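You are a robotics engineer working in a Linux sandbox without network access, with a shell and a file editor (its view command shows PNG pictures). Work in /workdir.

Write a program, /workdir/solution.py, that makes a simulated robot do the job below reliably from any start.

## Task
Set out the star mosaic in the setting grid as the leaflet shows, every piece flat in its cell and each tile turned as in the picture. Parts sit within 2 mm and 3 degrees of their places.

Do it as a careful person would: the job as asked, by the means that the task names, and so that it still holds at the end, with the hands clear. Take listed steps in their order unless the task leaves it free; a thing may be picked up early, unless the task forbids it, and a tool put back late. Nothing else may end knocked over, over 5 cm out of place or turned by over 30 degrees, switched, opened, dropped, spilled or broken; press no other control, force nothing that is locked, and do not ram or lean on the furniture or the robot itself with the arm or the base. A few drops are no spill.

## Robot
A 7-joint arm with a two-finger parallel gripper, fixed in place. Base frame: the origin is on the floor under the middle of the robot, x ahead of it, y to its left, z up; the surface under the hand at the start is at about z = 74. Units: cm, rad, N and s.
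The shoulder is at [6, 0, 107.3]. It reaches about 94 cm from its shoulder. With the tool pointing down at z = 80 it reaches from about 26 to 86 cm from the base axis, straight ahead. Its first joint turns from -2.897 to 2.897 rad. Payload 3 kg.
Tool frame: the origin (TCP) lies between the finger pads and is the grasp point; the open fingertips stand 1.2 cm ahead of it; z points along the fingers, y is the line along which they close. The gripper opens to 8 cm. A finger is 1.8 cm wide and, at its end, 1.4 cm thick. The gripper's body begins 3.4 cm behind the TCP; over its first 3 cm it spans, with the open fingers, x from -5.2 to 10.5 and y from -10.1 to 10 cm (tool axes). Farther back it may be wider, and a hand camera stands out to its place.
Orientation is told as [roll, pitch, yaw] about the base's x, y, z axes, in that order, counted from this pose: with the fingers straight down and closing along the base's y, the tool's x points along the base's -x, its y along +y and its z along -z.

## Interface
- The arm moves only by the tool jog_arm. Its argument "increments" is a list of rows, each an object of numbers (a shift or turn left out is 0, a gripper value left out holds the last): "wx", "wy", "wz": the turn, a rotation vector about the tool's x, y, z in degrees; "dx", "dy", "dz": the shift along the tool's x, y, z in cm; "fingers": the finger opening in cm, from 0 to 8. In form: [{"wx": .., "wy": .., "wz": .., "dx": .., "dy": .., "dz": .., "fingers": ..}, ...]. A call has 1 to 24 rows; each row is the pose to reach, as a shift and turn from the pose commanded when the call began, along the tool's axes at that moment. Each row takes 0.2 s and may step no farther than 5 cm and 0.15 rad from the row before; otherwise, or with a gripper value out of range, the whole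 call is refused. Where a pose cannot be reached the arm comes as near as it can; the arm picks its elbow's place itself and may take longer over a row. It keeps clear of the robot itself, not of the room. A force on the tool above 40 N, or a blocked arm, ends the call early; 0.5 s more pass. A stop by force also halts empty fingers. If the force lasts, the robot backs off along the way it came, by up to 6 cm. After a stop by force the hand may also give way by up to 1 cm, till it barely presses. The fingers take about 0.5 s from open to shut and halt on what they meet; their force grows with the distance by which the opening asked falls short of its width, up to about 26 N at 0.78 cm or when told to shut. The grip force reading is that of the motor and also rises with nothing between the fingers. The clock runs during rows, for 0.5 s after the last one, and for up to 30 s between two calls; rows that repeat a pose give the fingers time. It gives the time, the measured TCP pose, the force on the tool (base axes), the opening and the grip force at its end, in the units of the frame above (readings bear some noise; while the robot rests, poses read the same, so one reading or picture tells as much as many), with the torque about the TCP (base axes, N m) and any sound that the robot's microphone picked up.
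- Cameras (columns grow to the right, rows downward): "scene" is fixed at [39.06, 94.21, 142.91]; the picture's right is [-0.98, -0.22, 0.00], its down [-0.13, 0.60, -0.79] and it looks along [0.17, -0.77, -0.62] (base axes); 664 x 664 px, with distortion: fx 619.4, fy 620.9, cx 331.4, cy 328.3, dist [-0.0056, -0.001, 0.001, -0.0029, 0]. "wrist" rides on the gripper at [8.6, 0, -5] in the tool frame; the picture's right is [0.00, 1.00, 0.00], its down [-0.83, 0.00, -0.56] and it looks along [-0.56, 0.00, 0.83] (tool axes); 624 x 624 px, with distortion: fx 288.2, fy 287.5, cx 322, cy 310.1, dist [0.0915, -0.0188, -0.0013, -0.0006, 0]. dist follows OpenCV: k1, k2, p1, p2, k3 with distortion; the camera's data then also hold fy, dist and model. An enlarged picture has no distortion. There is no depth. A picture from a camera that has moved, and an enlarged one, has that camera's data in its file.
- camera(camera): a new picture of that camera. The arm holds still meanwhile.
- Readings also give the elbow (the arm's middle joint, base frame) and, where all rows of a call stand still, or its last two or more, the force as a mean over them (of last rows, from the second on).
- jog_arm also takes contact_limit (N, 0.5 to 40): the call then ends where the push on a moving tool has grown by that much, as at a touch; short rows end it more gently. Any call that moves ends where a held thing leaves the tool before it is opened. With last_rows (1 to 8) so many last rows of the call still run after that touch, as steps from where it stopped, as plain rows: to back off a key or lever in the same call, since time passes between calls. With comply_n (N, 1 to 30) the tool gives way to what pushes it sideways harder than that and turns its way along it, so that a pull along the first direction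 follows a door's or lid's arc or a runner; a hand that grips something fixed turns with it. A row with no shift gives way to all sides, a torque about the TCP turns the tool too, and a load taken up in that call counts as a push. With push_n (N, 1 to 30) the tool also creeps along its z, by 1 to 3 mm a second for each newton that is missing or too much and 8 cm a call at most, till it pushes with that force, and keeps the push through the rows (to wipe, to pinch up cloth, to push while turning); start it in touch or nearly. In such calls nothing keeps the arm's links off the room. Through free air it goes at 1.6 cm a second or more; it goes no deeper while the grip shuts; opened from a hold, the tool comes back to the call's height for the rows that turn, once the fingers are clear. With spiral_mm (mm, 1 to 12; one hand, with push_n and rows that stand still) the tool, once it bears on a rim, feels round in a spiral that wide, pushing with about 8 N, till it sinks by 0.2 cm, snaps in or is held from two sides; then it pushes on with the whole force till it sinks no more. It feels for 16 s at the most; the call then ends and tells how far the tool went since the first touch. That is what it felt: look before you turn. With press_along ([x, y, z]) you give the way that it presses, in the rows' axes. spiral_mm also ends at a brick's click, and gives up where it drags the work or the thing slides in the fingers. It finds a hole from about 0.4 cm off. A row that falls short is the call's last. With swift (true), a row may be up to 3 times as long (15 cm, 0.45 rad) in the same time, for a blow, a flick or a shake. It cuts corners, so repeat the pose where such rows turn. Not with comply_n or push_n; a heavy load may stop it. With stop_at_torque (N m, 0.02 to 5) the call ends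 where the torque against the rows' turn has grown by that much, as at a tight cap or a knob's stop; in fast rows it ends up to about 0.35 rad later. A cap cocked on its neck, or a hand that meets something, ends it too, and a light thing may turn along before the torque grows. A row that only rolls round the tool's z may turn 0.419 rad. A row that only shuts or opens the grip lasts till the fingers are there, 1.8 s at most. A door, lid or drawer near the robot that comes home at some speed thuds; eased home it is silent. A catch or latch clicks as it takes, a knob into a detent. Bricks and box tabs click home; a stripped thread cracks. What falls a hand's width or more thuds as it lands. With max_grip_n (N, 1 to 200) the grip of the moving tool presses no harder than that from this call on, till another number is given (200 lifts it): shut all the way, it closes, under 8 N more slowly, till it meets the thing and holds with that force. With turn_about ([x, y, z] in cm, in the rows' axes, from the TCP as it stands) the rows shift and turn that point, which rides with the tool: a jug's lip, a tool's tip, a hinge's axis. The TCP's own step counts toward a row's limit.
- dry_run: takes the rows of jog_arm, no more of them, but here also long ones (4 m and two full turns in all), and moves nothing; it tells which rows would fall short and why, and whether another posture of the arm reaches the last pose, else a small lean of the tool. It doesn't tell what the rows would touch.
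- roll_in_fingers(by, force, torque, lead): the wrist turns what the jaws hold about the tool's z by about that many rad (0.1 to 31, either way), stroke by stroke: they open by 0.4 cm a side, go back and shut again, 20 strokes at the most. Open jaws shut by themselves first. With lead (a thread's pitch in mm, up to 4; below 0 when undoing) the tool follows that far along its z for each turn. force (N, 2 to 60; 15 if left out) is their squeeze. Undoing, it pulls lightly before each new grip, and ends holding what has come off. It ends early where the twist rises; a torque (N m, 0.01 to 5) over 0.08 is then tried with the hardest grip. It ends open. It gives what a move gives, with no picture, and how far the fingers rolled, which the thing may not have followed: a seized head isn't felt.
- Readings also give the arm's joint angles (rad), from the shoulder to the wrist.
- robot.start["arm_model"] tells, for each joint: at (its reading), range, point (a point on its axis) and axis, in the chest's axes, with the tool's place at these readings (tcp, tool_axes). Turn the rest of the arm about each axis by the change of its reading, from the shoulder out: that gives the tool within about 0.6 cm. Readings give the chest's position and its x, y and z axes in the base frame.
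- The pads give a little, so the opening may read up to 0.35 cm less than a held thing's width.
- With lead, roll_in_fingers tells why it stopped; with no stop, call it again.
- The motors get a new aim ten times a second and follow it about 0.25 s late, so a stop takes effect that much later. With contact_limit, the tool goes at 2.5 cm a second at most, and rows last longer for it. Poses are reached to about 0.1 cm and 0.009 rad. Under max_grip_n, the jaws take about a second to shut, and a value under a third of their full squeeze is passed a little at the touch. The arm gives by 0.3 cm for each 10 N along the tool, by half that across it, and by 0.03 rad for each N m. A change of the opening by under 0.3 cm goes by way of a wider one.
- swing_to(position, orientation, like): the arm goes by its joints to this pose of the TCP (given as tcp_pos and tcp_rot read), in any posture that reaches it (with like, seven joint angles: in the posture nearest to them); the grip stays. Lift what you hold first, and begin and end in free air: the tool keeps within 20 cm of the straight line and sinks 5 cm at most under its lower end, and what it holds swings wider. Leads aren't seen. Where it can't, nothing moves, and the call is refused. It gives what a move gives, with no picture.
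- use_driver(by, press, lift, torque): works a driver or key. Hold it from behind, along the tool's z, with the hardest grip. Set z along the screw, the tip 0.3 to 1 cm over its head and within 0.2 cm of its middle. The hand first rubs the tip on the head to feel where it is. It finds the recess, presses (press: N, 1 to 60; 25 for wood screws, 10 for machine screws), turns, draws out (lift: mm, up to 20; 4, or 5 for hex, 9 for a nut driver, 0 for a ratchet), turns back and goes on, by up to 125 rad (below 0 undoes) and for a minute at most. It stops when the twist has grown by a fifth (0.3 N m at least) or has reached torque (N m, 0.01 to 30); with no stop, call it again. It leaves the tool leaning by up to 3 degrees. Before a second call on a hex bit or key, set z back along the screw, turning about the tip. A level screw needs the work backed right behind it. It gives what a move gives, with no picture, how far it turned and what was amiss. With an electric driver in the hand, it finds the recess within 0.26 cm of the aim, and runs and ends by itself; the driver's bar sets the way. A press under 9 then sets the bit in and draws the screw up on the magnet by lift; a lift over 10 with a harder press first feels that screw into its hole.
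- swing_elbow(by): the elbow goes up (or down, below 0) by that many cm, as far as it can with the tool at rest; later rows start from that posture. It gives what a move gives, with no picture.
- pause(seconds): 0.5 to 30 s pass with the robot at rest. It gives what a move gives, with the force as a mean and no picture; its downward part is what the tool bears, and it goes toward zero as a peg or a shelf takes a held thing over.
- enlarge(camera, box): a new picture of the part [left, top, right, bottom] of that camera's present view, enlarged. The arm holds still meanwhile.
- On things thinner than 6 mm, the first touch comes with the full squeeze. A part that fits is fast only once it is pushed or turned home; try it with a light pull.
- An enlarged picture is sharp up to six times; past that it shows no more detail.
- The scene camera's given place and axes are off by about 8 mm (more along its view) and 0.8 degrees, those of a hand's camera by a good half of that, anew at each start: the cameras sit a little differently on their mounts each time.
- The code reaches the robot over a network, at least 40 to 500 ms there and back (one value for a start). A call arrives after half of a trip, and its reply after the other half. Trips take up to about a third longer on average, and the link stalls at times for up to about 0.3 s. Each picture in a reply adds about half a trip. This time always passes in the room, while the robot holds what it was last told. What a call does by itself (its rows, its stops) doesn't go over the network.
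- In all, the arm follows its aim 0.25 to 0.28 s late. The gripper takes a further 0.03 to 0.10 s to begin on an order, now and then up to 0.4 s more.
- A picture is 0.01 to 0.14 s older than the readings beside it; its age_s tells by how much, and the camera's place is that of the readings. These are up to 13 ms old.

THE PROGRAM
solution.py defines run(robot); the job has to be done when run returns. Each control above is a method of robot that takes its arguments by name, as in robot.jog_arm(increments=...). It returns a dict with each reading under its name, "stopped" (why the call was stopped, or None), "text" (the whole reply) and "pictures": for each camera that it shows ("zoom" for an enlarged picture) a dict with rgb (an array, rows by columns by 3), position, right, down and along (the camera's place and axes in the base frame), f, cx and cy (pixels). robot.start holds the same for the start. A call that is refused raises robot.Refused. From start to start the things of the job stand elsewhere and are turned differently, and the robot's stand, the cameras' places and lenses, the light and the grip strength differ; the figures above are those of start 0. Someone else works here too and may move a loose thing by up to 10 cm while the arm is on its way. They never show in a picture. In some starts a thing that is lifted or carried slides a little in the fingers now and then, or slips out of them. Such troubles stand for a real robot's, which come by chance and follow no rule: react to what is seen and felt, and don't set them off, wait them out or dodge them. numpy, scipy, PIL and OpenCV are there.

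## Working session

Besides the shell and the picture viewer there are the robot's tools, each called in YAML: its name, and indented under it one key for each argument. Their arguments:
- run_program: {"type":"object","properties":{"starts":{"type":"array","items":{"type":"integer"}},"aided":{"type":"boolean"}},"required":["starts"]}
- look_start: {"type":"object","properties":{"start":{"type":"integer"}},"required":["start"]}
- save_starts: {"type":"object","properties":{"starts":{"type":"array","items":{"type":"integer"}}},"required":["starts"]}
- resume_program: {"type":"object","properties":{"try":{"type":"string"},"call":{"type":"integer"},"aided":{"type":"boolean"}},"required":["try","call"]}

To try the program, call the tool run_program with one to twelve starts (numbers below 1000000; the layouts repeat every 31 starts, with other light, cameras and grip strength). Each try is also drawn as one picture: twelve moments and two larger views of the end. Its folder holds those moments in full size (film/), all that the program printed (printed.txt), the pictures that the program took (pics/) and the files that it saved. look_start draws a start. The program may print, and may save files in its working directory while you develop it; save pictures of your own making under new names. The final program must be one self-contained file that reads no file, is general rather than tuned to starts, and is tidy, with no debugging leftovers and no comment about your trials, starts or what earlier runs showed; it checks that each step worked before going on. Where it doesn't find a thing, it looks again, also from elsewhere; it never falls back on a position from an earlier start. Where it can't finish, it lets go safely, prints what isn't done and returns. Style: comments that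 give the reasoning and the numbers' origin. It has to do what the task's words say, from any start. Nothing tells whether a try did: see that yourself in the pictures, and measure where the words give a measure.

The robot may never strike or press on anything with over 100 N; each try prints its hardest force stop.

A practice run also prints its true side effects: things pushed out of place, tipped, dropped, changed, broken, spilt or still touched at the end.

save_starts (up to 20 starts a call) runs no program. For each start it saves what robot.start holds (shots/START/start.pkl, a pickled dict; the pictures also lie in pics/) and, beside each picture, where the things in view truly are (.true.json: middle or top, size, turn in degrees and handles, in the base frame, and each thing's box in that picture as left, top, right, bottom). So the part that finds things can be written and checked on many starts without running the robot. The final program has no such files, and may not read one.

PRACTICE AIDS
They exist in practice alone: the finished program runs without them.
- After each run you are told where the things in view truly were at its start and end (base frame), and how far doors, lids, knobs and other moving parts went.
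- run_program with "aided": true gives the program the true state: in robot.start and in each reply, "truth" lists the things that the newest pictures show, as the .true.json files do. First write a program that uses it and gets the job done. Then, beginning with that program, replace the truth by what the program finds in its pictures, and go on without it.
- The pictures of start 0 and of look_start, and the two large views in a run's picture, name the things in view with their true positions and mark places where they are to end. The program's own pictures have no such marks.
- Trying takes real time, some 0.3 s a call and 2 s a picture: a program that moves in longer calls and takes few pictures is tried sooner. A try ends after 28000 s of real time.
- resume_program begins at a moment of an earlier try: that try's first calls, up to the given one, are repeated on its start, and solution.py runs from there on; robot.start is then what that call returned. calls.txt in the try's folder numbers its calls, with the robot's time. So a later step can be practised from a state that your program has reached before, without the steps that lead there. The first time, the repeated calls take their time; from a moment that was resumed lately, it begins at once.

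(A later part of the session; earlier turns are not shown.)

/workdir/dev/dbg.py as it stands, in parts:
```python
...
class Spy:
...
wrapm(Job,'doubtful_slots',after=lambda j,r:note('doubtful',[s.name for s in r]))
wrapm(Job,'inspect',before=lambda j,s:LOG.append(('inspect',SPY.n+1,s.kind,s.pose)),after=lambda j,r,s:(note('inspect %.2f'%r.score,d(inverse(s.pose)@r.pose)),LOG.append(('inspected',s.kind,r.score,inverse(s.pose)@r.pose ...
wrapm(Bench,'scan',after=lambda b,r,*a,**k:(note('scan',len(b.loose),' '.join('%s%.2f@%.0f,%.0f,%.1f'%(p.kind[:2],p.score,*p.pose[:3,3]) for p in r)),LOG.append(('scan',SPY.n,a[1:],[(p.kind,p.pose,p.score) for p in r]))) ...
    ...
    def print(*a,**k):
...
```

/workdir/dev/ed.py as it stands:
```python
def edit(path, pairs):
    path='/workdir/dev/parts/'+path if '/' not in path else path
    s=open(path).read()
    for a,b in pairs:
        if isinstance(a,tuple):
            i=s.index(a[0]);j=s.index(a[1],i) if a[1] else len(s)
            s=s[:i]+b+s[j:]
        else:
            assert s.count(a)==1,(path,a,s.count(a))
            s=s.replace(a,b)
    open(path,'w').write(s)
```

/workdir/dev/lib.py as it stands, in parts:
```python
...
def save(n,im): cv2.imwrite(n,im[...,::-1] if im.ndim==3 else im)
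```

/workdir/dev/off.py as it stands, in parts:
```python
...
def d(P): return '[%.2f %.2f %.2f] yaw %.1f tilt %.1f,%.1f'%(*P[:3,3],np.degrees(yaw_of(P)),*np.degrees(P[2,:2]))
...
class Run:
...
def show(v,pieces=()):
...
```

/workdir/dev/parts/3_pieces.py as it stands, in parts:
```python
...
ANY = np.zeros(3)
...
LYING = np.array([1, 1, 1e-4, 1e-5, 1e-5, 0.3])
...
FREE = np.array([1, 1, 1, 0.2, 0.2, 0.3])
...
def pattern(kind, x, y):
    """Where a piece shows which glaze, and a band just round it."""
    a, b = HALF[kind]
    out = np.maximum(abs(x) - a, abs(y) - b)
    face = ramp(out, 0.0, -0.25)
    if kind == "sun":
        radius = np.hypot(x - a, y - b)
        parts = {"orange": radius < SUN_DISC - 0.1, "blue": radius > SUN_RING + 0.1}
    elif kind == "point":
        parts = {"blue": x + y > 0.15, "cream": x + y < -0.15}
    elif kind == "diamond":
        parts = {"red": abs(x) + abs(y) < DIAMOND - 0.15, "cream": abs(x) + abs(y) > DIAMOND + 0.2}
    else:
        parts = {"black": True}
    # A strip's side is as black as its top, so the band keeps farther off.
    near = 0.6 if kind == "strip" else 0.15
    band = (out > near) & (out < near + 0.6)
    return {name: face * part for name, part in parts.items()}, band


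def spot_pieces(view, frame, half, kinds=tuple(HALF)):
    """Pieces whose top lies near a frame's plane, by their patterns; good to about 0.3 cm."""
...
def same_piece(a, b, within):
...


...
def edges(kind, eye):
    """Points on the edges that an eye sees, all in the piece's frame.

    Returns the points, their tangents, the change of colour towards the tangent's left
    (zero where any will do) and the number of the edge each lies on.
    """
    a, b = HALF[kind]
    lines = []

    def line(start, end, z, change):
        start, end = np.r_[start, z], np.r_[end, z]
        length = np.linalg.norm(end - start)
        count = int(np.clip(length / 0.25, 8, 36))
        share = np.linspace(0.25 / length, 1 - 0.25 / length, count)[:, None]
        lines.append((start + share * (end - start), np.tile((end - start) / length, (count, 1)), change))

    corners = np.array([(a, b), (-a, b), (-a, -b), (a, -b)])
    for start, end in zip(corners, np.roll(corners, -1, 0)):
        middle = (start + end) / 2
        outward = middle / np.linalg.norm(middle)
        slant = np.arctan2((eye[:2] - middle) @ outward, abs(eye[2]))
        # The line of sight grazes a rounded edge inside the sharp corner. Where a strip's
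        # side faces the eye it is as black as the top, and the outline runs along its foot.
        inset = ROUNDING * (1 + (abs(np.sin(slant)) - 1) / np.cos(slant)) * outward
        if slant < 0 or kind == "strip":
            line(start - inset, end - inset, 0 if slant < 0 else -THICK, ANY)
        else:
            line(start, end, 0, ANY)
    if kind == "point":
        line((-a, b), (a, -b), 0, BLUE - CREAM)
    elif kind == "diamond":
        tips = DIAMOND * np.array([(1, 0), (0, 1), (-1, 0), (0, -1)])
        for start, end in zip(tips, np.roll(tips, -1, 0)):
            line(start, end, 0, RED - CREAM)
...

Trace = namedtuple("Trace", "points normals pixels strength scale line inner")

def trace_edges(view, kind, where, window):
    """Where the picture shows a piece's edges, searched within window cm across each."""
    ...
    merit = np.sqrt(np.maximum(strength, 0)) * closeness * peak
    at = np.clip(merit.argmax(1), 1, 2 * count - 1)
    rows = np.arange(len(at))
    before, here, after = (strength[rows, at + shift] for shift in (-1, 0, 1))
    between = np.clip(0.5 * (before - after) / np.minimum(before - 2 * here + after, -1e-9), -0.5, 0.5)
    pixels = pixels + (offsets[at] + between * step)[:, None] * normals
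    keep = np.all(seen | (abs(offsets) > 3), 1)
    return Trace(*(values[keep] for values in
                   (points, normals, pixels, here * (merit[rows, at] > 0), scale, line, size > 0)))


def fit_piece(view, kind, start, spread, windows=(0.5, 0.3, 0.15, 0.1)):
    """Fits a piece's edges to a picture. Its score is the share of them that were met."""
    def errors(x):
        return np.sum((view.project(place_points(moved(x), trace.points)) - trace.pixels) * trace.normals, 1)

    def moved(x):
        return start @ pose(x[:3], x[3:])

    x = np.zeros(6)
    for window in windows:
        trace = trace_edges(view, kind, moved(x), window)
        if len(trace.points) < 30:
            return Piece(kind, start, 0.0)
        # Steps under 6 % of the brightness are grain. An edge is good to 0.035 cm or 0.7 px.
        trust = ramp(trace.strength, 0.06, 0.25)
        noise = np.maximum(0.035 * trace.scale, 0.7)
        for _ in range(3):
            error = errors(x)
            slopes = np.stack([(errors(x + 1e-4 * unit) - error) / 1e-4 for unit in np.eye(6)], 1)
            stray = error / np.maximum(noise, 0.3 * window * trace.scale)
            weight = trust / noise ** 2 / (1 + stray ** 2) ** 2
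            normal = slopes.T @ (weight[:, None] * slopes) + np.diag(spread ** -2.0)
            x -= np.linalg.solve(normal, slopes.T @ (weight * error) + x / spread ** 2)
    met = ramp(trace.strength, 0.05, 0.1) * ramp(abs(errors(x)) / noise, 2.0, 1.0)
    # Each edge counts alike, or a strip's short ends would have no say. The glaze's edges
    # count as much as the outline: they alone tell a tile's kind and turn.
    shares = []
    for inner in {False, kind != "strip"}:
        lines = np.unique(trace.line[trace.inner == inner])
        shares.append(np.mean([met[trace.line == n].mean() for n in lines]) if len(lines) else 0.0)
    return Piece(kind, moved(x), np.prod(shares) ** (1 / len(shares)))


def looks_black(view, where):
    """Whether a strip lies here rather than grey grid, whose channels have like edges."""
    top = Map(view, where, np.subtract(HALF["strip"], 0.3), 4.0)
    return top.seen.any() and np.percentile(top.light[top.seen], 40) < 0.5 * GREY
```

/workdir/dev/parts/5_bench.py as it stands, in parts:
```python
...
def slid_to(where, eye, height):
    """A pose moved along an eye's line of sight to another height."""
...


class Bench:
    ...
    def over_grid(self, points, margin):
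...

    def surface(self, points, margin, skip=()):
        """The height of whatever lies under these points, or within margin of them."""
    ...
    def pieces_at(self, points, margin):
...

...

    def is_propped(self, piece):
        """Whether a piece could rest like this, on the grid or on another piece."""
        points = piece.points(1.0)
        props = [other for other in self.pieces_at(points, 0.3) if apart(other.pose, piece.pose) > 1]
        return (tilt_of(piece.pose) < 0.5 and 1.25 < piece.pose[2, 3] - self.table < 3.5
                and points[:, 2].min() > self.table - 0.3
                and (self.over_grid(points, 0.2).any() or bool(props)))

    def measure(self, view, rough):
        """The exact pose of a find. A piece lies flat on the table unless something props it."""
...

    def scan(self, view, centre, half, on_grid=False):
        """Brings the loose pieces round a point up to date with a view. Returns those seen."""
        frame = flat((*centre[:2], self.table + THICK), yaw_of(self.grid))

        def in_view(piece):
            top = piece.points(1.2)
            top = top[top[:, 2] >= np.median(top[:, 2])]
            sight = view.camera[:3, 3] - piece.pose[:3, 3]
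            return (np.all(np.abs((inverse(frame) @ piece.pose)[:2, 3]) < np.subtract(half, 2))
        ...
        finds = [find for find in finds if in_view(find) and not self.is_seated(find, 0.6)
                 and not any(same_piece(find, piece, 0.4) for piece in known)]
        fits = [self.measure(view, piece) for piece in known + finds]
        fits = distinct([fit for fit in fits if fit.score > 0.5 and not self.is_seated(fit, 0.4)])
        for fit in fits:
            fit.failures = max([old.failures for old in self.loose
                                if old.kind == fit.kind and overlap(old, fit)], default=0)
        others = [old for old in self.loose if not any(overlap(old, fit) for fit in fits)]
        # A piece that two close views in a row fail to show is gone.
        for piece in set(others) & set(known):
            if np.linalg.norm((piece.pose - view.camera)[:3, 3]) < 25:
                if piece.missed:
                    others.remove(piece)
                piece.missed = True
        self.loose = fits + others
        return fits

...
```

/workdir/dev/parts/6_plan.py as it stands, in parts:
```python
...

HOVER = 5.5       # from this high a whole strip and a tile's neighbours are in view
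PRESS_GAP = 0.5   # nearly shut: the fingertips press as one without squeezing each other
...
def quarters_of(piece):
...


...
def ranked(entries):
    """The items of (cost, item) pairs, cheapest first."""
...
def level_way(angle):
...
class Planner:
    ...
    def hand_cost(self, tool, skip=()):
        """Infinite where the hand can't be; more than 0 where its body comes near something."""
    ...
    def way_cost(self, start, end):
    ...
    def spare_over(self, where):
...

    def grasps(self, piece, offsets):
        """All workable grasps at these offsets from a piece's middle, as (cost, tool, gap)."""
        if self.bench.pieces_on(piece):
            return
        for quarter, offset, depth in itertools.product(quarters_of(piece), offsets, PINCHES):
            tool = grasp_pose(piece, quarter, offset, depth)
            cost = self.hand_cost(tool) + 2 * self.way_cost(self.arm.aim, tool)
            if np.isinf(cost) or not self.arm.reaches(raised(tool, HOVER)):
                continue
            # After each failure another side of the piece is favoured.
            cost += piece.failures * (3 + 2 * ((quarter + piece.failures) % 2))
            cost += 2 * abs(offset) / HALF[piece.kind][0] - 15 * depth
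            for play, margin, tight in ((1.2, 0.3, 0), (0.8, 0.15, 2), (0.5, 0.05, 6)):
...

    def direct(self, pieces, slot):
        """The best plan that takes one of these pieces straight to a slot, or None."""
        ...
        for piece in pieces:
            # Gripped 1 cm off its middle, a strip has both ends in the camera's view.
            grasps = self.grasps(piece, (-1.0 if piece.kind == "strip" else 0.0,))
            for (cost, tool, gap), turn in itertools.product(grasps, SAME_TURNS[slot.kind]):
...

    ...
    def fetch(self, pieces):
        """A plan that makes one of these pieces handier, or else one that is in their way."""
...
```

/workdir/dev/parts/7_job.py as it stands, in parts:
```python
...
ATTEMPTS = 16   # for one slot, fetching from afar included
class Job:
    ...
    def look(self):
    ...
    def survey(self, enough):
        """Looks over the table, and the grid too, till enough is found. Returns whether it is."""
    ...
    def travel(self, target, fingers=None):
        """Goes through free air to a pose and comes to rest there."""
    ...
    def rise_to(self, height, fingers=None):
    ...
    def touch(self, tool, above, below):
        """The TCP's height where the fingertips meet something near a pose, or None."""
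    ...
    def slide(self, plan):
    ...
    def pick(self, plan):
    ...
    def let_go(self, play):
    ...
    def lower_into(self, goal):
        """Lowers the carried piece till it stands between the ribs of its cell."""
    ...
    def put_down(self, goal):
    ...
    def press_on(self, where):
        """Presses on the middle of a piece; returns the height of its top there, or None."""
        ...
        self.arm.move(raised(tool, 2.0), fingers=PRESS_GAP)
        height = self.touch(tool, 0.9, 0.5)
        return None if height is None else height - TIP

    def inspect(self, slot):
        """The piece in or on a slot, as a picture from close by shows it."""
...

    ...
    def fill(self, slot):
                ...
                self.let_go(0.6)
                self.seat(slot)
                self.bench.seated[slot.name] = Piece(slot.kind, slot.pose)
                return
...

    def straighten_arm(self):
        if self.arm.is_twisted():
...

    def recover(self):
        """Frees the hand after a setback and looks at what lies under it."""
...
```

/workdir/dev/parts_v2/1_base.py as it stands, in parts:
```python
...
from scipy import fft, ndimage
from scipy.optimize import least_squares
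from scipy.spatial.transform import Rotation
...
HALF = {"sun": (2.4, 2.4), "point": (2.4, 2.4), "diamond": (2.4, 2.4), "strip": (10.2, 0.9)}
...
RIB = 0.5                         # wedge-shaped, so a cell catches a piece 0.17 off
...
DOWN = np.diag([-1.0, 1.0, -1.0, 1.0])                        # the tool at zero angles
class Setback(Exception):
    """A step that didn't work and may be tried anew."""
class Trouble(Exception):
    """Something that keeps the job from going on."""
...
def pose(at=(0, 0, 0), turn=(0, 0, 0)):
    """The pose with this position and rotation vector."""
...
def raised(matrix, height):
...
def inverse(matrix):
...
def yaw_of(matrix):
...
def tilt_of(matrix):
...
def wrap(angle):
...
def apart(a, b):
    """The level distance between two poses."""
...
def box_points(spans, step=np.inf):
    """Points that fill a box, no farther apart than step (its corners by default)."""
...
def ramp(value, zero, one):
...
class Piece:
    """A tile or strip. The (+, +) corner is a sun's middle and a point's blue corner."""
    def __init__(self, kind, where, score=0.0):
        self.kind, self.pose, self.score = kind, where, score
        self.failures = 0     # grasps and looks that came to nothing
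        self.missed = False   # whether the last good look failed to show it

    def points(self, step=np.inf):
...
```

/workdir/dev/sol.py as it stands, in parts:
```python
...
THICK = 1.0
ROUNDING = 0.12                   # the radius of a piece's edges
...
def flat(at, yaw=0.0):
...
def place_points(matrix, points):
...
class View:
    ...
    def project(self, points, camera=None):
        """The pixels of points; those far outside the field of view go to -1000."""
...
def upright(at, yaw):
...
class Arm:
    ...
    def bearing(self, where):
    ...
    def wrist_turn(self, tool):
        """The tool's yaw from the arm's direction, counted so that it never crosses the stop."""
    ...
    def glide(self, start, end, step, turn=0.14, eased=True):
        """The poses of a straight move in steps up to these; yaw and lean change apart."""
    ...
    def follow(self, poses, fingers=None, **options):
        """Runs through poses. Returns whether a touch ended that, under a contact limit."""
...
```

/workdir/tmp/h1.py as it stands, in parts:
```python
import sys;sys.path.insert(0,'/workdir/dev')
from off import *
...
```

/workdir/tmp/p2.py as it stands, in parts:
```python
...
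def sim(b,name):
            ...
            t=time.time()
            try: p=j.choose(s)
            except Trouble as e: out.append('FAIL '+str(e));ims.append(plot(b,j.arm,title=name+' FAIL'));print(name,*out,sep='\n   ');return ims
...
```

View /workdir/tmp/a.png

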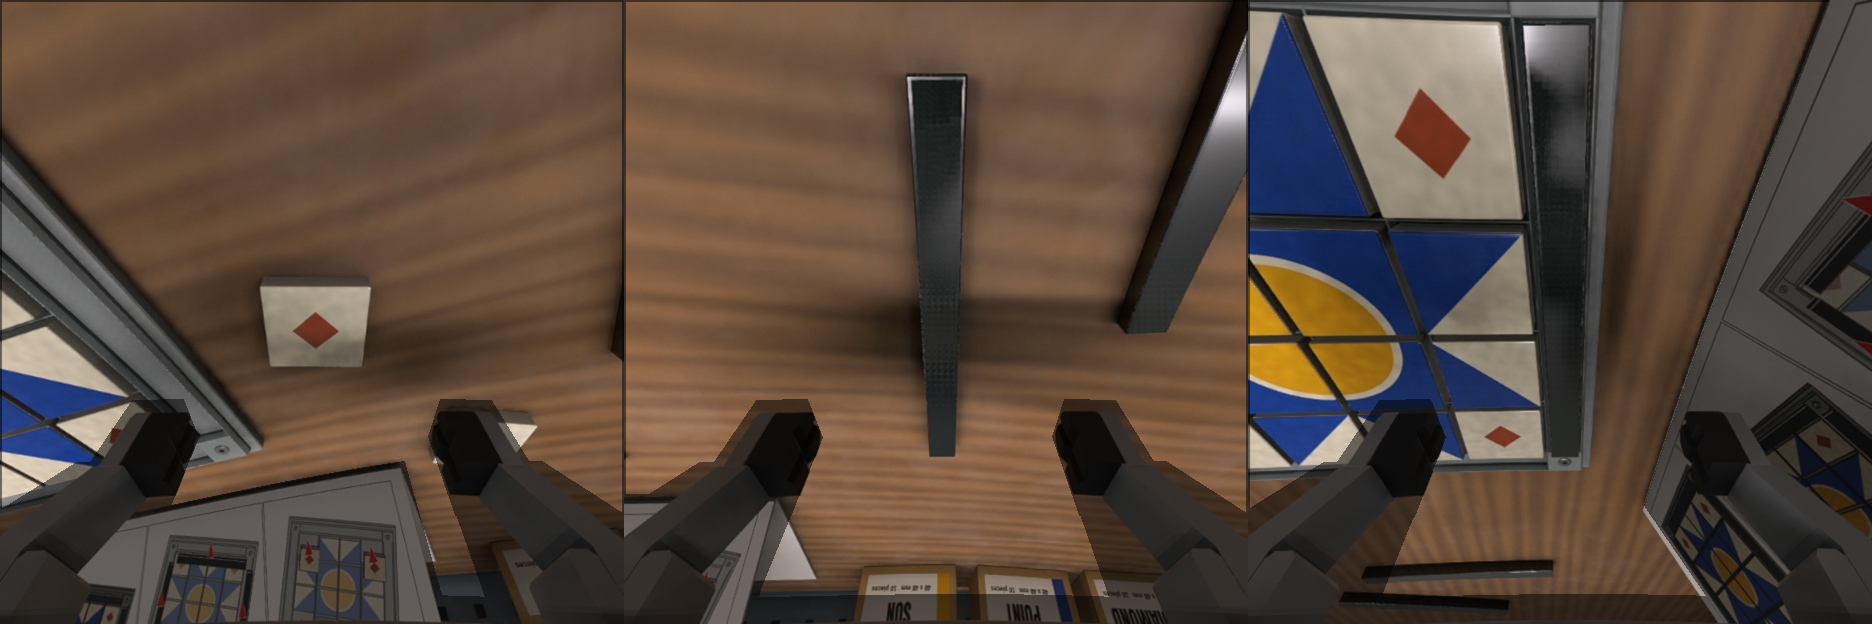

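```bash
cd /workdir; python - <<'EOF'
import sys;sys.path.insert(0,'/workdir/dev')
from ed import edit
edit('1_base.py',[
('''        self.failures = 0     # grasps and looks that came to nothing
        self.missed = False   # whether the last good look failed to show it
''','''        self.failures = 0   # grasps and looks that came to nothing
        self.doubts = 0     # grows with each look that should have shown it and did not
'''),
])
edit('3_pieces.py',[
('''        if slant < 0 or kind == "strip":
''','''        if slant < -1.15 and kind == "strip":
            lines.append((np.zeros((0, 3)), np.zeros((0, 3)), ANY))   # too grazing to be trusted
        elif slant < 0 or kind == "strip":
'''),
('''    x = np.zeros(6)
    for window in windows:
        trace = trace_edges(view, kind, moved(x), window)
''','''    # Highlights run along a strip's black edges and make them twice as unsure as a tile's.
    x, unsure = np.zeros(6), 0.07 if kind == "strip" else 0.035
    for window in windows:
        trace = trace_edges(view, kind, moved(x), max(window, 3 * unsure))
'''),
("        # Steps under 6 % of the brightness are grain. An edge is good to 0.035 cm or 0.7 px.","        # Steps under 6 % of the brightness are grain, and no edge is better than 0.7 px."),
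("np.maximum(0.035 * trace.scale, 0.7)","np.maximum(unsure * trace.scale, 0.7)"),
(("    met = ramp(trace.strength, 0.05","def looks_black"),
'''    return Piece(kind, moved(x), fit_score(kind, trace, abs(errors(x)) / noise))


def fit_score(kind, trace, strays):
    """The geometric mean, over groups of edges that each must show, of the share that does."""
    met = ramp(trace.strength, 0.05, 0.1) * ramp(strays, 2.0, 1.0)
    lines = np.flatnonzero(np.bincount(trace.line) > 3)
    if kind == "strip":
        # Only an end tells where along its line a strip lies. It outdoes the wood's grain.
        met *= np.where(trace.line % 2, ramp(trace.strength, 0.15, 0.3), 1)
        groups = [lines[lines == n] for n in lines] + [[]] * (not any(lines % 2))
    else:
        # The glaze's edges count as much as the outline: they tell a tile's kind and turn.
        groups = [lines[lines < 4], lines[lines >= 4]]
    shares = [np.mean([met[trace.line == n].mean() for n in group] or 0.0) for group in groups]
    return np.prod(shares) ** (1 / len(shares))


'''),
('"points normals pixels strength scale line inner"','"points normals pixels strength scale line"'),
(", scale, line, size > 0)))",", scale, line)))"),
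("(zero where any will do) and the number of the edge each lies on.","(zero where any will do) and the number of the edge each lies on: 0 to 3 are the\n    outline, 1 and 3 being a strip's ends."),
])
edit('5_bench.py',[
(("        # A piece that two close views","        return fits"),
'''        for piece in set(others) & set(known):
            piece.doubts += np.linalg.norm((piece.pose - view.camera)[:3, 3]) < 25
        self.loose = fits + [piece for piece in others if piece.doubts < 3]
'''),
])
edit('6_plan.py',[
("HOVER = 5.5       # from this high a whole strip and a tile's neighbours are in view","HOVER = 5.5       # from this high a tile and its neighbours are in view"),
("            # Gripped 1 cm off its middle, a strip has both ends in the camera's view.\n","            # Gripped 1.5 off its middle, a strip has one end well within the camera's view.\n"),
("(-1.0 if piece.kind","(-1.5 if piece.kind"),
("    def grasps(self, piece, offsets):",'''    def lookout(self, piece):
        """An upright pose that shows a piece whole; a strip from the side, with both its ends.

        Glare may hide a piece, so each doubt brings another side and a greater height.
        """
        lack = max(0.0, 2 - self.spare_over(piece.pose))
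        height = HOVER + 3 * (piece.kind == "strip") + 2 * piece.doubts + lack
        at = piece.pose[:3, 3] - lack * level_way(self.arm.bearing(piece.pose)) + (0, 0, height)
        options = []
        for quarter, rise in itertools.product(quarters_of(piece), (0, 4, 8)):
            tool = raised(upright(at, yaw_of(piece.pose) + (quarter + 1) * np.pi / 2), rise)
            way = self.way_cost(self.arm.aim, tool)
            # The camera looks ahead, to a piece beyond reach, where the hand isn't turned.
            cost = rise + lack * (1 - np.cos(self.arm.wrist_turn(tool))) / 2
            options.append((cost + self.hand_cost(tool) + (abs(way - 1) if piece.doubts else way), tool))
        return ranked(options)[0]

    def grasps(self, piece, offsets):'''),
])
edit('7_job.py',[
(("    def inspect(self, slot):","    def straighten_arm("),
'''    def inspect(self, piece):
        """A piece in or on a cell, as a picture from close by shows it."""
        self.rise_to(piece.pose[2, 3] + 2.5)
        self.travel(self.planner.lookout(piece), 8)
        view = self.look()
        fit = fit_piece(view, piece.kind, piece.pose, LYING, (0.3, 0.15, 0.1))
        if fit.score < 0.75 or apart(fit.pose, piece.pose) > 0.12:
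            tilted = fit_piece(view, piece.kind, raised(piece.pose, RIB / 2), FREE)
            fit = tilted if tilted.score > fit.score + 0.1 else fit
        if fit.score < 0.45 or not same_piece(fit, piece, 0.9):
            raise Setback("the piece is not seen at its cell")
        return fit

    def seat(self, slot, where):
        """Checks a piece by sight and by touch, and slides it home if it rides on a rib."""
        arm = self.arm
        for _ in range(4):
            fit = self.inspect(Piece(slot.kind, where))
            height = self.press_on(fit.pose)
            if height is None:
                raise Setback("the piece is not felt where it was seen")
            way = (slot.pose - fit.pose)[:3, 3] * (1, 1, 0)
            seated = abs(height - slot.pose[2, 3]) < 0.12 and np.linalg.norm(way) < 0.3
            if not seated:
                # Sunk by 0.15 the arm presses with 5 N more, and no longer once the piece drops.
                pressing = raised(arm.aim, -0.15)
                turn = wrap(4 * yaw_of(inverse(fit.pose) @ slot.pose)) / 4
                at = pressing[:3, 3] + way * (1 + 0.3 / (np.linalg.norm(way) + 1e-3))
                slid = upright(at, yaw_of(pressing @ DOWN) + turn)
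                arm.follow([pressing] * 2 + arm.glide(pressing, slid, 0.1, 0.02, eased=False))
            self.rise_to(slot.pose[2, 3] + HOVER)
            if seated:
                self.bench.seated[slot.name] = Piece(slot.kind, slot.pose)
                return
            where = slot.pose
        raise Setback("the piece does not settle into its cell")

    # ---- the steps

    def choose(self, slot):
        """The pieces that come in question for a slot, and the next plan if there is one."""
        bench = self.bench
        near = bench.pieces_at(Piece(slot.kind, slot.pose).points(1.0), 2.0)
        in_way = [piece for piece in near if bench.over_grid(piece.points(1.0), 0).any()]
        if not in_way and not self.survey(lambda: any(piece.kind == slot.kind for piece in bench.loose)):
            raise Trouble(f"no loose {slot.kind} was found")
        pieces = in_way or [piece for piece in bench.loose if piece.kind == slot.kind]
        fitting = [piece for piece in pieces if piece.kind == slot.kind and len(in_way) < 2]
        return pieces, self.planner.direct(fitting, slot) or self.planner.fetch(pieces)

    def approach(self, slot):
        """Brings the hand over a piece for this slot. The plan rests on a fresh, close look."""
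        bench, planner = self.bench, self.planner
        seen, checked = [], set()
        for _ in range(12):
            pieces, plan = self.choose(slot)
            # With no plan, a piece may have been moved or been seen where there is none.
            unchecked = [piece for piece in bench.loose
                         if piece not in checked and (piece in pieces or piece.score < 0.8)]
            if not plan and not unchecked:
                raise Trouble(f"no {slot.kind} can be gripped")
            piece = plan.piece if plan else unchecked[0]
            from_hover = plan and piece.kind != "strip" and not piece.doubts
            lookout = raised(plan.tool, HOVER) if from_hover else planner.lookout(piece)
            fingers = plan.gap if from_hover and plan.deed == "slide" else 8
            if plan and piece in seen and planner.way_cost(self.arm.aim, lookout) < 0.15:
                if not from_hover:
                    self.travel(raised(plan.tool, HOVER), plan.gap)
                return plan
            self.travel(lookout, fingers)
            # These tell only if the look does not renew the piece.
            piece.doubts += 1
            seen = bench.scan(self.look(), piece.pose[:3, 3], 16, bench.over_grid(piece.points(), 0).any())
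            piece.failures += 1
            checked.update(seen)
        raise Setback("no piece stays where it was seen")

    def advance(self, slot):
        """Takes one step towards filling a slot."""
        bench = self.bench
        for piece in bench.loose:
            if same_piece(piece, Piece(slot.kind, slot.pose), 3) and piece.failures < 2:
                # It has come to lie on its own cell, and need not be lifted again.
                piece.failures += 1
                self.seat(slot, piece.pose)
                bench.loose.remove(piece)
                return
        plan = self.approach(slot)
        plan.piece.failures += 1
        if plan.deed == "slide":
            self.slide(plan)
        elif plan.deed == "carry":
            self.pick(plan)
            self.put_down(plan.goal)
        else:
            self.pick(plan)
            self.lower_into(plan.goal)
            self.let_go(0.6)
            self.seat(slot, slot.pose)

    def fill(self, slot):
        upset = False
        for _ in range(ATTEMPTS):
            try:
                if upset:
                    self.recover()
                    upset = False
                self.straighten_arm()
                self.advance(slot)
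            except Setback as setback:
                print(f"{slot.name}: {setback}")
                upset = True
            if slot.name in self.bench.seated:
                return
        raise Trouble(f"{slot.name} did not succeed")

'''),
("                    self.seat(slot)\n","                    self.seat(slot, slot.pose)\n"),
])
edit('/workdir/dev/dbg.py',[
("LOG.append(('inspected',s.kind","LOG.append(('inspected',s.kind"),
])
EOF
sed -i 's/try: p=j.choose(s)/try: p=j.choose(s)[1]/' tmp/p2.py
dev/build.sh; python tmp/h1.py 012_start32 012_start34 012_start45 010_start2 | grep -v scan | cut -c1-40
cat > tmp/h2.py <<'EOF'
import sys;sys.path.insert(0,'/workdir/dev')
from off import *
for name in sys.argv[1:]:
    r=Run(name)
    for e in r.log:
        if e[0]=='scan' and e[1]>12 and e[1]<80:
            for k,P,s in e[3]:
                if k=='strip':
                    v=r.view(e[1]);tr=[p for n in r.truth for p in r.truth[n] if p.kind=='strip' and abs(n-e[1])<40]
                    f=r.bench().measure(v,Piece(k,P))
                    err=min([apart(p.pose,f.pose) for p in tr],default=-1)
                    print(name,'scan',e[1],'%.2f -> %.2f err %.2f'%(s,f.score,err))
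EOF
python tmp/h2.py 012_start32 012_start34 012_start45 010_start2
```

```text
012_start32 grip 67 0.00 err 0.02 27 s0.
012_start32 insp 68 0.00 err 0.07 36 s0.
012_start32 insp 69 0.00 err 0.10 36 s0.
012_start32 insp 70 0.59 err 0.06 36 s0.
012_start32 insp 71 0.62 err 0.06 36 s0.
012_start34 grip 66 0.98 err 0.02 26 s0.
012_start34 insp 67 0.73 err 0.14 36 s0.
012_start45 grip 77 0.98 err 0.09 26 s0.
012_start45 insp 78 0.95 err 0.11 36 s0.
012_start45 grip 80 0.94 err 0.04 25 s1.
012_start45 insp 81 0.97 err 0.13 36 s0.
012_start45 grip 83 0.99 err 0.02 23 s0.
012_start45 insp 84 0.83 err 0.08 36 s0.
012_start45 grip 87 0.95 err 0.10 21 s0.
012_start45 insp 88 0.91 err 0.09 36 s0.
010_start2 grip 69 0.89 err 0.11 27 s0.4
010_start2 insp 70 1.00 err 0.13 36 s1.1
010_start2 grip 72 0.98 err 0.08 26 s0.8
010_start2 insp 73 0.96 err 0.14 36 s0.2
010_start2 grip 75 1.00 err 0.02 27 s0.5
010_start2 insp 76 0.89 err 0.04 36 s0.3
010_start2 grip 79 1.00 err 0.08 26 s1.0
010_start2 insp 80 0.94 err 0.12 36 s0.8
012_start32 scan 35 0.57 -> 0.00 err 2.79
012_start32 scan 38 0.82 -> 0.78 err 0.08
012_start32 scan 41 0.51 -> 0.00 err 4.62
012_start32 scan 47 0.99 -> 1.00 err 0.14
012_start32 scan 63 0.88 -> 0.00 err 0.47
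012_start32 scan 66 0.83 -> 0.00 err 11.46
012_start32 scan 66 0.69 -> 0.00 err 3.23
012_start32 scan 72 0.60 -> 0.00 err 0.53
012_start34 scan 40 0.98 -> 0.97 err 0.01
012_start34 scan 55 0.64 -> 0.00 err 15.30
012_start34 scan 65 0.82 -> 0.86 err 0.09
012_start45 scan 73 0.89 -> 0.89 err 0.09
012_start45 scan 76 0.98 -> 1.00 err 12.75
012_start45 scan 76 0.68 -> 0.00 err 0.18
012_start45 scan 79 0.73 -> 0.61 err 0.06
010_start2 scan 22 1.00 -> 1.00 err 0.13
010_start2 scan 22 1.00 -> 1.00 err 0.09
010_start2 scan 23 1.00 -> 1.00 err 16.94
010_start2 scan 23 0.89 -> 0.89 err 0.03
010_start2 scan 25 1.00 -> 1.00 err 0.05
010_start2 scan 25 0.99 -> 0.70 err 0.09
010_start2 scan 26 1.00 -> 1.00 err 0.11
010_start2 scan 26 1.00 -> 1.00 err 0.09
010_start2 scan 48 0.68 -> 0.00 err 0.10
010_start2 scan 68 0.83 -> 0.91 err 0.07
010_start2 scan 71 0.65 -> 0.00 err 17.08
010_start2 scan 74 0.97 -> 1.00 err 0.02
010_start2 scan 74 0.69 -> 0.22 err 0.05
010_start2 scan 77 0.73 -> 0.00 err 0.12
010_start2 scan 78 0.69 -> 0.00 err 0.11
```

```bash
cd /workdir; cat > tmp/h3.py <<'EOF'
import sys;sys.path.insert(0,'/workdir/dev')
from off import *
ims=[]
for name in sys.argv[1:]:
    r=Run(name)
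    for e in r.log:
        if e[0]=='scan' and e[1]>8 and e[1]<80:
            for k,P,s in e[3]:
                if k=='strip' and s>0.6:
                    v=r.view(e[1]);tr=[p for n in r.truth for p in r.truth[n] if p.kind=='strip' and abs(n-e[1])<40]
                    f=r.bench().measure(v,Piece(k,P))
                    T=min(tr,key=lambda p:apart(p.pose,P)).pose
                    if apart(T,P)>1: continue
                    T=flat((*T[:2,3],P[2,3]),yaw_of(P)) 
                    t=trace_edges(v,'strip',T,0.45);eye=(inverse(T)@v.camera)[:3,3]
                    o=[]
                    for n,sg in ((1,-1),(3,1)):
                        m=t.line==n
                        if m.sum()<4: o.append(' '*36);continue
                        a=v.project(place_points(T,t.points[m]));b=v.project(place_points(T,t.points[m]+(sg*0.1,0,0)))
                        per=np.sum((b-a)*t.normals[m],1)/0.1
                        o.append('slant %4.0f out %5.2f px/cm %4.1f s%.2f'%(np.degrees(np.arctan2(sg*eye[0]-10.2,eye[2])),np.median(np.sum((t.pixels[m]-a)*t.normals[m],1)/per),abs(per).mean(),np.median(t.strength[m])))
                    print(name,e[1],'%.2f'%f.score,' | '.join(o))
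EOF
python tmp/h3.py 012_start32 012_start34 012_start45 010_start2
```

```text
012_start32 12 0.00                                      |                                     
012_start32 12 1.00                                      | slant  -34 out -0.14 px/cm  5.8 s0.80
012_start32 12 1.00                                      | slant  -25 out -0.12 px/cm  6.8 s0.75
012_start32 38 0.78 slant   15 out  0.06 px/cm 25.6 s0.46 | slant  -64 out -0.23 px/cm  6.9 s0.97
012_start32 47 1.00 slant  -29 out  0.02 px/cm 16.9 s0.55 | slant  -53 out -0.09 px/cm 16.0 s0.75
012_start32 63 0.00                                      | slant  -62 out -0.19 px/cm  9.2 s0.93
012_start32 72 0.00 slant  -41 out -0.29 px/cm 19.1 s0.73 | slant  -34 out  0.28 px/cm 15.3 s0.54
012_start34 12 1.00                                      | slant  -27 out -0.06 px/cm  6.8 s0.66
012_start34 12 0.00                                      |                                     
012_start34 12 0.00                                      | slant  -23 out -0.02 px/cm  7.4 s0.69
012_start34 40 0.97 slant  -32 out -0.00 px/cm 28.7 s0.34 |                                     
012_start34 65 0.86 slant   -3 out -0.04 px/cm 48.8 s1.30 | slant  -61 out -0.09 px/cm  8.2 s1.02
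012_start45 11 0.00                                      |                                     
012_start45 11 0.00                                      |                                     
012_start45 11 0.00                                      |                                     
012_start45 73 0.89 slant  -60 out -0.20 px/cm  7.8 s0.72 | slant   -5 out  0.07 px/cm 29.5 s0.60
012_start45 76 0.00 slant  -60 out -0.03 px/cm  8.3 s0.98 | slant   -4 out -0.16 px/cm 47.2 s1.00
012_start45 79 0.61 slant  -60 out -0.21 px/cm  8.3 s0.82 | slant   -3 out  0.05 px/cm 45.9 s0.71
010_start2 11 0.00                                      |                                     
010_start2 11 0.00                                      |                                     
010_start2 11 0.00                                      |                                     
010_start2 22 1.00 slant  -41 out -0.14 px/cm  5.0 s0.79 | slant   14 out -0.13 px/cm  9.3 s0.89
010_start2 22 1.00 slant   26 out  0.04 px/cm  7.1 s1.12 | slant  -48 out -0.13 px/cm  4.2 s1.13
010_start2 23 0.89 slant  -32 out -0.10 px/cm  6.3 s0.82 | slant    1 out -0.04 px/cm 13.3 s1.09
010_start2 25 1.00 slant  -28 out -0.07 px/cm  8.4 s0.74 | slant  -13 out -0.02 px/cm 11.2 s0.79
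010_start2 25 0.70 slant    4 out -0.12 px/cm 11.4 s1.02 | slant  -41 out -0.07 px/cm  8.0 s1.03
010_start2 26 1.00 slant  -54 out -0.14 px/cm  4.1 s0.98 | slant   31 out  0.08 px/cm  6.8 s0.99
010_start2 26 1.00 slant   44 out  0.02 px/cm  5.6 s1.39 | slant  -60 out -0.22 px/cm  3.5 s0.98
010_start2 48 0.00 slant  -63 out -0.13 px/cm  7.7 s1.08 | slant    6 out -0.10 px/cm 35.4 s0.50
010_start2 68 0.91 slant  -61 out -0.15 px/cm  8.3 s1.12 | slant   -5 out  0.04 px/cm 51.8 s0.80
010_start2 74 1.00 slant   27 out  0.02 px/cm 19.9 s0.91 |                                     
010_start2 74 0.22 slant  -61 out -0.12 px/cm  8.2 s1.06 | slant   -3 out -0.05 px/cm 47.0 s1.23
010_start2 77 0.00 slant    3 out -0.11 px/cm 38.0 s0.79 | slant  -64 out -0.08 px/cm  7.8 s0.97
010_start2 78 0.00 slant   -4 out -0.04 px/cm 49.1 s1.18 | slant  -61 out -0.14 px/cm  8.3 s1.03
```

```bash
cd /workdir; python - <<'EOF'
import sys;sys.path.insert(0,'/workdir/dev')
from ed import edit
edit('3_pieces.py',[
(("        # The line of sight grazes a rounded edge","    if kind == \"point\":\n        line("),
'''        # The line of sight grazes a rounded edge inside the sharp corner. On a black strip
        # the edge also mirrors what lies behind, as if it were 2.5 times as round.
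        inset = ROUNDING * (1 + (abs(np.sin(slant)) - 1) / np.cos(slant)) * outward
        if kind != "strip":
            line(start - inset * (slant < 0), end - inset * (slant < 0), 0, ANY)
        elif slant >= 0:
            line(start, end, -THICK, ANY)   # its side is as black as its top
        elif slant > -1.15:
            line(start - 2.5 * inset, end - 2.5 * inset, 0, ANY)
        else:
            lines.append((np.zeros((0, 3)), np.zeros((0, 3)), ANY))   # too grazing to be trusted
'''),
("        met *= np.where(trace.line % 2, ramp(trace.strength, 0.15, 0.3), 1)\n","        met = np.where(trace.line % 2, ramp(trace.strength, 0.15, 0.3) * ramp(strays, 3.0, 2.0), met)\n"),
])
EOF
dev/build.sh; python tmp/h2.py 012_start32 012_start34 012_start45 010_start2;  python tmp/h1.py 012_start32 012_start34 012_start45 010_start2 | grep -v scan | cut -c1-35
cat > tmp/h4.py <<'EOF'
import sys;sys.path.insert(0,'/workdir/dev')
from off import *
r=Run('012_start32');v=r.view(72);b=r.bench()
T=[p for p in r.truth[72] if p.kind=='strip' and p.pose[0,3]>78 and p.pose[1,3]>0][0];print(d(T.pose),T.tilt)
fs=spot_pieces(v,raised(b.grid,1.5),19,('strip',));print([(d(f.pose),f.score) for f in fs])
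f=fit_piece(v,'strip',T.pose,FREE);print(d(f.pose),f.score)
m=b.measure(v,fs[0]);print(d(m.pose),m.score)
im=show(v,[T])[270:400,50:500];im2=np.clip(v.rgb*2,0,255).astype(np.uint8)[270:400,50:500];im3=show(v,[f])[270:400,50:500]
lib.save('tmp/a.png',cv2.resize(np.vstack([im,im2,im3]),None,fx=3,fy=3,interpolation=cv2.INTER_CUBIC))
EOF
python tmp/h4.py
```

```text
012_start32 scan 35 0.57 -> 0.00 err 2.76
012_start32 scan 38 0.82 -> 1.00 err 0.12
012_start32 scan 41 0.51 -> 0.00 err 4.60
012_start32 scan 47 0.99 -> 1.00 err 0.05
012_start32 scan 63 0.88 -> 0.00 err 0.47
012_start32 scan 66 0.83 -> 0.93 err 11.60
012_start32 scan 66 0.69 -> 0.00 err 3.36
012_start32 scan 72 0.60 -> 0.00 err 0.53
012_start34 scan 40 0.98 -> 0.88 err 0.08
012_start34 scan 55 0.64 -> 0.00 err 15.30
012_start34 scan 65 0.82 -> 1.00 err 0.10
012_start45 scan 73 0.89 -> 1.00 err 0.12
012_start45 scan 76 0.98 -> 0.99 err 12.84
012_start45 scan 76 0.68 -> 0.98 err 0.13
012_start45 scan 79 0.73 -> 1.00 err 0.08
010_start2 scan 22 1.00 -> 1.00 err 0.07
010_start2 scan 22 1.00 -> 1.00 err 0.04
010_start2 scan 23 1.00 -> 1.00 err 17.01
010_start2 scan 23 0.89 -> 0.92 err 0.05
010_start2 scan 25 1.00 -> 1.00 err 0.01
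010_start2 scan 25 0.99 -> 0.99 err 0.12
010_start2 scan 26 1.00 -> 1.00 err 0.03
010_start2 scan 26 1.00 -> 1.00 err 0.03
010_start2 scan 48 0.68 -> 0.98 err 0.12
010_start2 scan 68 0.83 -> 0.98 err 0.06
010_start2 scan 71 0.65 -> 0.98 err 17.03
010_start2 scan 74 0.97 -> 1.00 err 0.07
010_start2 scan 74 0.69 -> 1.00 err 0.03
010_start2 scan 77 0.73 -> 1.00 err 0.11
010_start2 scan 78 0.69 -> 1.00 err 0.03
012_start32 grip 67 0.00 err 0.01 2
012_start32 insp 68 0.00 err 0.20 3
012_start32 insp 69 0.00 err 0.23 3
012_start32 insp 70 0.00 err 0.16 3
012_start32 insp 71 0.00 err 0.17 3
012_start34 grip 66 0.98 err 0.02 2
012_start34 insp 67 0.96 err 0.14 3
012_start45 grip 77 0.96 err 0.12 2
012_start45 insp 78 0.99 err 0.11 3
012_start45 grip 80 0.95 err 0.05 2
012_start45 insp 81 0.89 err 0.08 3
012_start45 grip 83 0.98 err 0.07 2
012_start45 insp 84 0.96 err 0.08 3
012_start45 grip 87 0.98 err 0.14 2
012_start45 insp 88 0.93 err 0.01 3
010_start2 grip 69 0.96 err 0.08 28
010_start2 insp 70 1.00 err 0.12 36
010_start2 grip 72 1.00 err 0.11 27
010_start2 insp 73 0.96 err 0.14 36
010_start2 grip 75 1.00 err 0.00 29
010_start2 insp 76 0.97 err 0.04 36
010_start2 grip 79 0.98 err 0.11 26
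010_start2 insp 80 0.89 err 0.04 36
[79.60 7.60 76.10] yaw -90.0 tilt 0.0,0.0 2
[('[78.90 7.44 76.36] yaw 90.0 tilt 0.0,0.0', np.float64(0.7847317457199097))]
[79.75 8.26 76.20] yaw -96.5 tilt 7.3,-11.3 0.8832913826713106
[79.98 7.34 75.06] yaw 90.0 tilt 0.0,0.0 0.0
```

View /workdir/tmp/a.png

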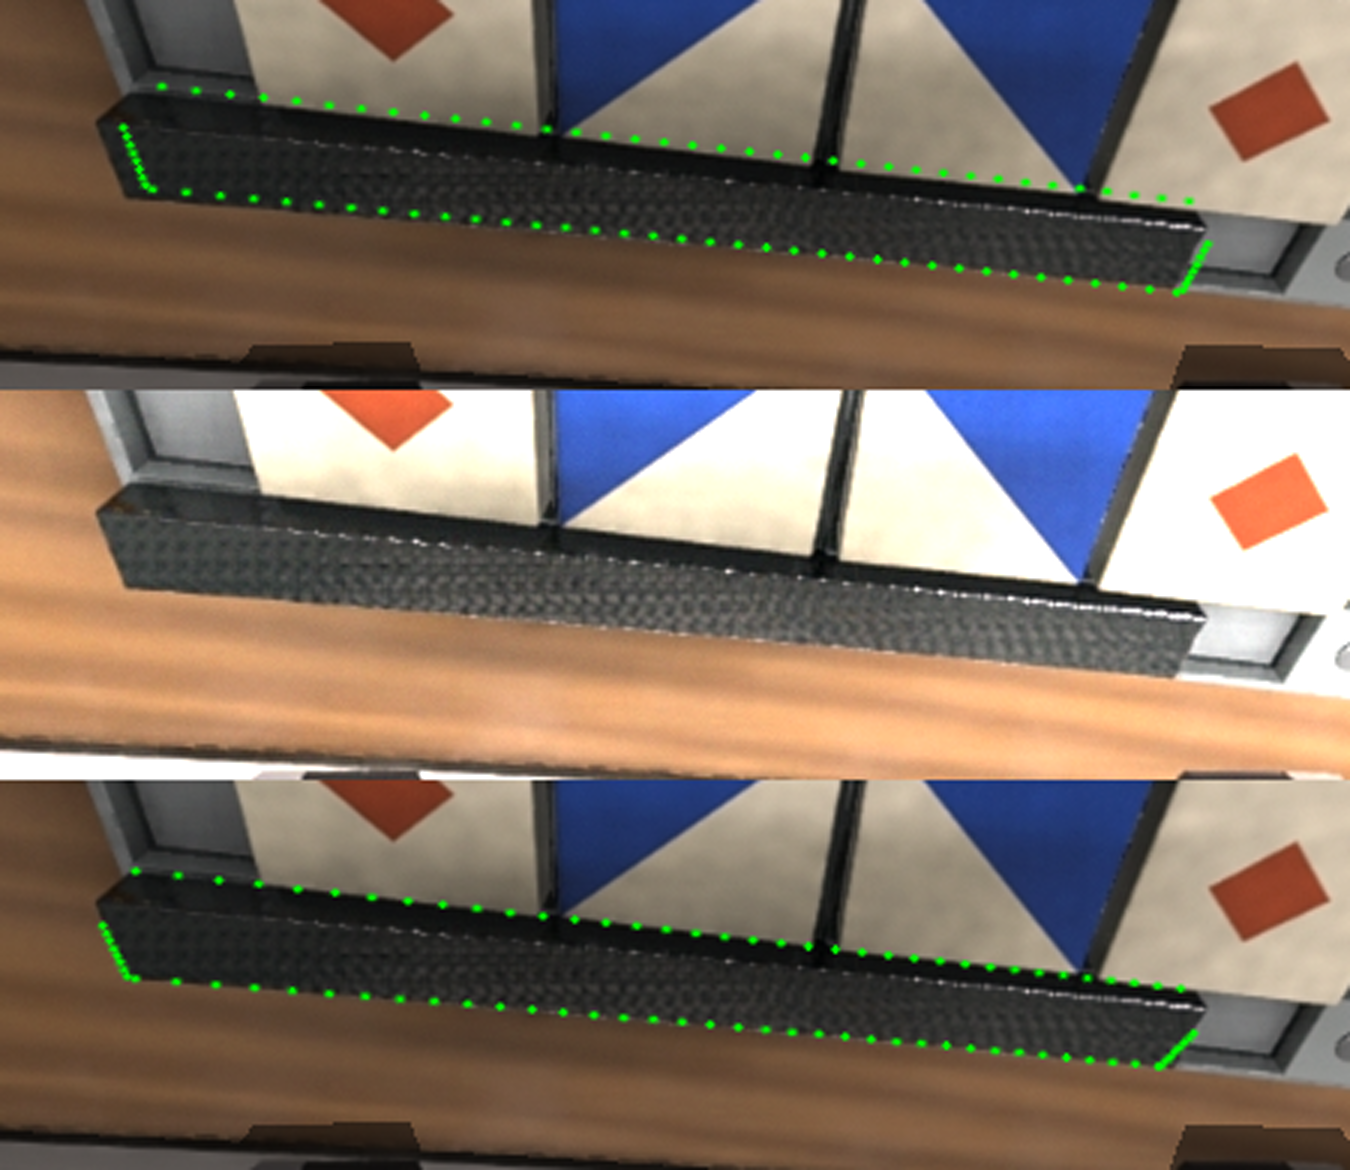

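```bash
cd /workdir; python - <<'EOF'
import sys;sys.path.insert(0,'/workdir/dev')
from ed import edit
edit('1_base.py',[("import least_squares","import least_squares, linprog")])
edit('3_pieces.py',[
('''    # Highlights run along a strip's black edges and make them twice as unsure as a tile's.
    x, unsure = np.zeros(6), 0.07 if kind == "strip" else 0.035
''','''    x, unsure = np.zeros(6), 0.035
    if kind == "strip":
        # Highlights make its edges twice as unsure as a tile's, and they hardly tell its roll.
        unsure, spread = 0.07, spread * (1, 1, 1, 0.03, 0.1, 1)
'''),
("        groups = [lines[lines == n]","        # A neighbour may hide the foot of its long side.\n        met = np.maximum(met, 0.4 * (trace.line % 2 == 0) * (trace.points[:, 2] < 0))\n        groups = [lines[lines == n]"),
])
edit('5_bench.py',[
(("    def is_propped(self, piece):","    def scan("),
'''    def rested(self, kind, where):
        """The lowest pose at this place in which a piece lies on top of all that is there."""
        a, b = HALF[kind]
        level, base = flat(where[:3, 3], yaw_of(where)), box_points(((-a, a), (-b, b), (1, 1)), 0.6)
        itself = [piece for piece in self.loose if piece.kind == kind and apart(piece.pose, where) < 1.5]
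        under = self.surface(place_points(level, base), -0.1, itself)
        plane = linprog((0, 0, 1), -base, -under, bounds=((-0.4, 0.4), (-0.4, 0.4), (None, None))).x
        return raised(level, plane[2] + THICK - where[2, 3]) @ pose(turn=(plane[1], -plane[0], 0))

    def measure(self, view, rough):
        """The exact pose of a find. A piece lies flat on the table unless something props it."""
        kind, level = rough.kind, flat(rough.pose[:3, 3], yaw_of(rough.pose))
        lying = Piece(kind, slid_to(level, view.camera, self.table + THICK))
        if not self.over_grid(lying.points(2.0), -0.5).any():
            lying = fit_piece(view, kind, lying.pose, LYING)
            if lying.score > 0.75:
                return lying

        def can_rest(where):
            # Between the ribs a piece may lie up to their height lower.
            top = self.rested(kind, where)[2, 3]
            return top > self.table + THICK + 0.2 and -0.3 < top - where[2, 3] < RIB + 0.2

        starts = [rough.pose]
        for height in self.table + np.arange(1.5, 3.1, 0.3):
            guess = slid_to(level, view.camera, height)
            start = self.rested(kind, guess)
            starts.append(raised(start, height - start[2, 3]))
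        fits = [fit_piece(view, kind, start, FREE) for start in starts if can_rest(start)]
        propped = [fit for fit in fits if fit.score > max(0.6, lying.score + 0.15) and can_rest(fit.pose)
                   and tilt_of(fit.pose) < 0.5 and (kind != "strip" or looks_black(view, fit.pose))]
        return max(propped, key=lambda fit: fit.score, default=lying)

'''),
])
edit('7_job.py',[
(("    def seat(self, slot, where):","            self.rise_to(slot.pose[2, 3] + HOVER)"),
'''    def nudge(self, way, turn):
        """Slides the piece under the fingertips by way, then round a small circle from there.

        Sunk by 0.15 the arm presses with 5 N more, and no longer once the piece has dropped.
        """
        pressing = raised(self.arm.aim, -0.15)
        slid = upright(pressing[:3, 3] + way, yaw_of(pressing @ DOWN) + turn)
        ahead = np.arctan2(way[1], way[0])
        circle = [pose(0.35 * level_way(ahead + angle)) @ slid for angle in np.linspace(0, 2 * np.pi, 13)]
        self.arm.follow([pressing] + self.arm.glide(pressing, slid, 0.15, 0.02, eased=False) + circle)

    def seat(self, slot, where):
        """Checks a piece by sight and by touch, and slides it home if it rides on a rib."""
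        for _ in range(4):
            fit = self.inspect(Piece(slot.kind, where))
            height = self.press_on(fit.pose)
            if height is None:
                raise Setback("the piece is not felt where it was seen")
            way = (slot.pose - fit.pose)[:3, 3] * (1, 1, 0)
            seated = abs(height - slot.pose[2, 3]) < 0.12 and np.linalg.norm(way) < 0.4
            if not seated:
                self.nudge(way, wrap(4 * yaw_of(inverse(fit.pose) @ slot.pose)) / 4)
'''),
("        height = self.touch(tool, 0.9, 0.5)\n","        height = self.touch(tool, 0.9, 0.8)\n"),
])
EOF
dev/build.sh; python tmp/h4.py; python tmp/h2.py 012_start32 012_start34 | grep -e "-> 0.[0-7]"; grep -c . runs/012_start45/calls.txt; grep -n "camera" runs/012_start45/calls.txt | sed -n '11,13p;70,78p'; grep -E "=====|mount" runs/012_start45/trace.txt | cut -c1-60 | tr '\n' ';'
```

```text
[79.60 7.60 76.10] yaw -90.0 tilt 0.0,0.0 2
[('[78.90 7.44 76.36] yaw 90.0 tilt 0.0,0.0', np.float64(0.7847317457199097))]
[80.03 7.79 75.71] yaw -90.0 tilt 1.1,-0.0 0.5329183129965757
[79.18 7.26 76.24] yaw 89.0 tilt 0.3,-0.0 0.7106315833158405
012_start32 scan 35 0.57 -> 0.00 err 2.76
012_start32 scan 41 0.51 -> 0.00 err 4.60
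012_start32 scan 63 0.88 -> 0.00 err 0.47
012_start32 scan 66 0.69 -> 0.00 err 3.36
012_start32 scan 72 0.60 -> 0.71 err 0.45
012_start34 scan 55 0.64 -> 0.00 err 15.30
507
33:33 87.9 s camera
35:35 96.9 s camera
41:41 110.9 s camera
384:384 809.7 s camera
387:387 816.2 s camera
390:390 824.2 s camera
397:397 843.9 s camera
403:403 859.2 s camera
409:409 867.9 s camera
415:415 880.9 s camera
422:422 897.0 s camera
428:428 905.4 s camera
  87.7 p011 mount [0.331 0.382 0.077] [ 0.0012 -0.0017  0.00;  87.7 p011 ===== step 2, sun 1; 127.6 p014 ===== step 2, sun 2; 163.9 p017 ===== step 2, sun 3; 260.3 p022 ===== step 2, sun 4; 387.9 p034 ===== step 3, point 1; 423.9 p037 ===== step 3, point 2; 460.3 p040 ===== step 3, point 3; 494.3 p043 ===== step 3, point 4; 536.8 p046 ===== step 4, point 1; 579.2 p049 ===== step 4, point 2; 613.0 p052 ===== step 4, point 3; 649.8 p055 ===== step 4, point 4; 685.0 p058 ===== step 5, diamond 1; 718.8 p061 ===== step 5, diamond 2; 751.2 p064 ===== step 5, diamond 3; 786.9 p067 ===== step 5, diamond 4; 875.7 p075 ===== step 6, strip 1; 912.8 p078 ===== step 6, strip 2; 949.0 p081 ===== step 6, strip 3; 990.0 p084 ===== step 6, strip 4;
```

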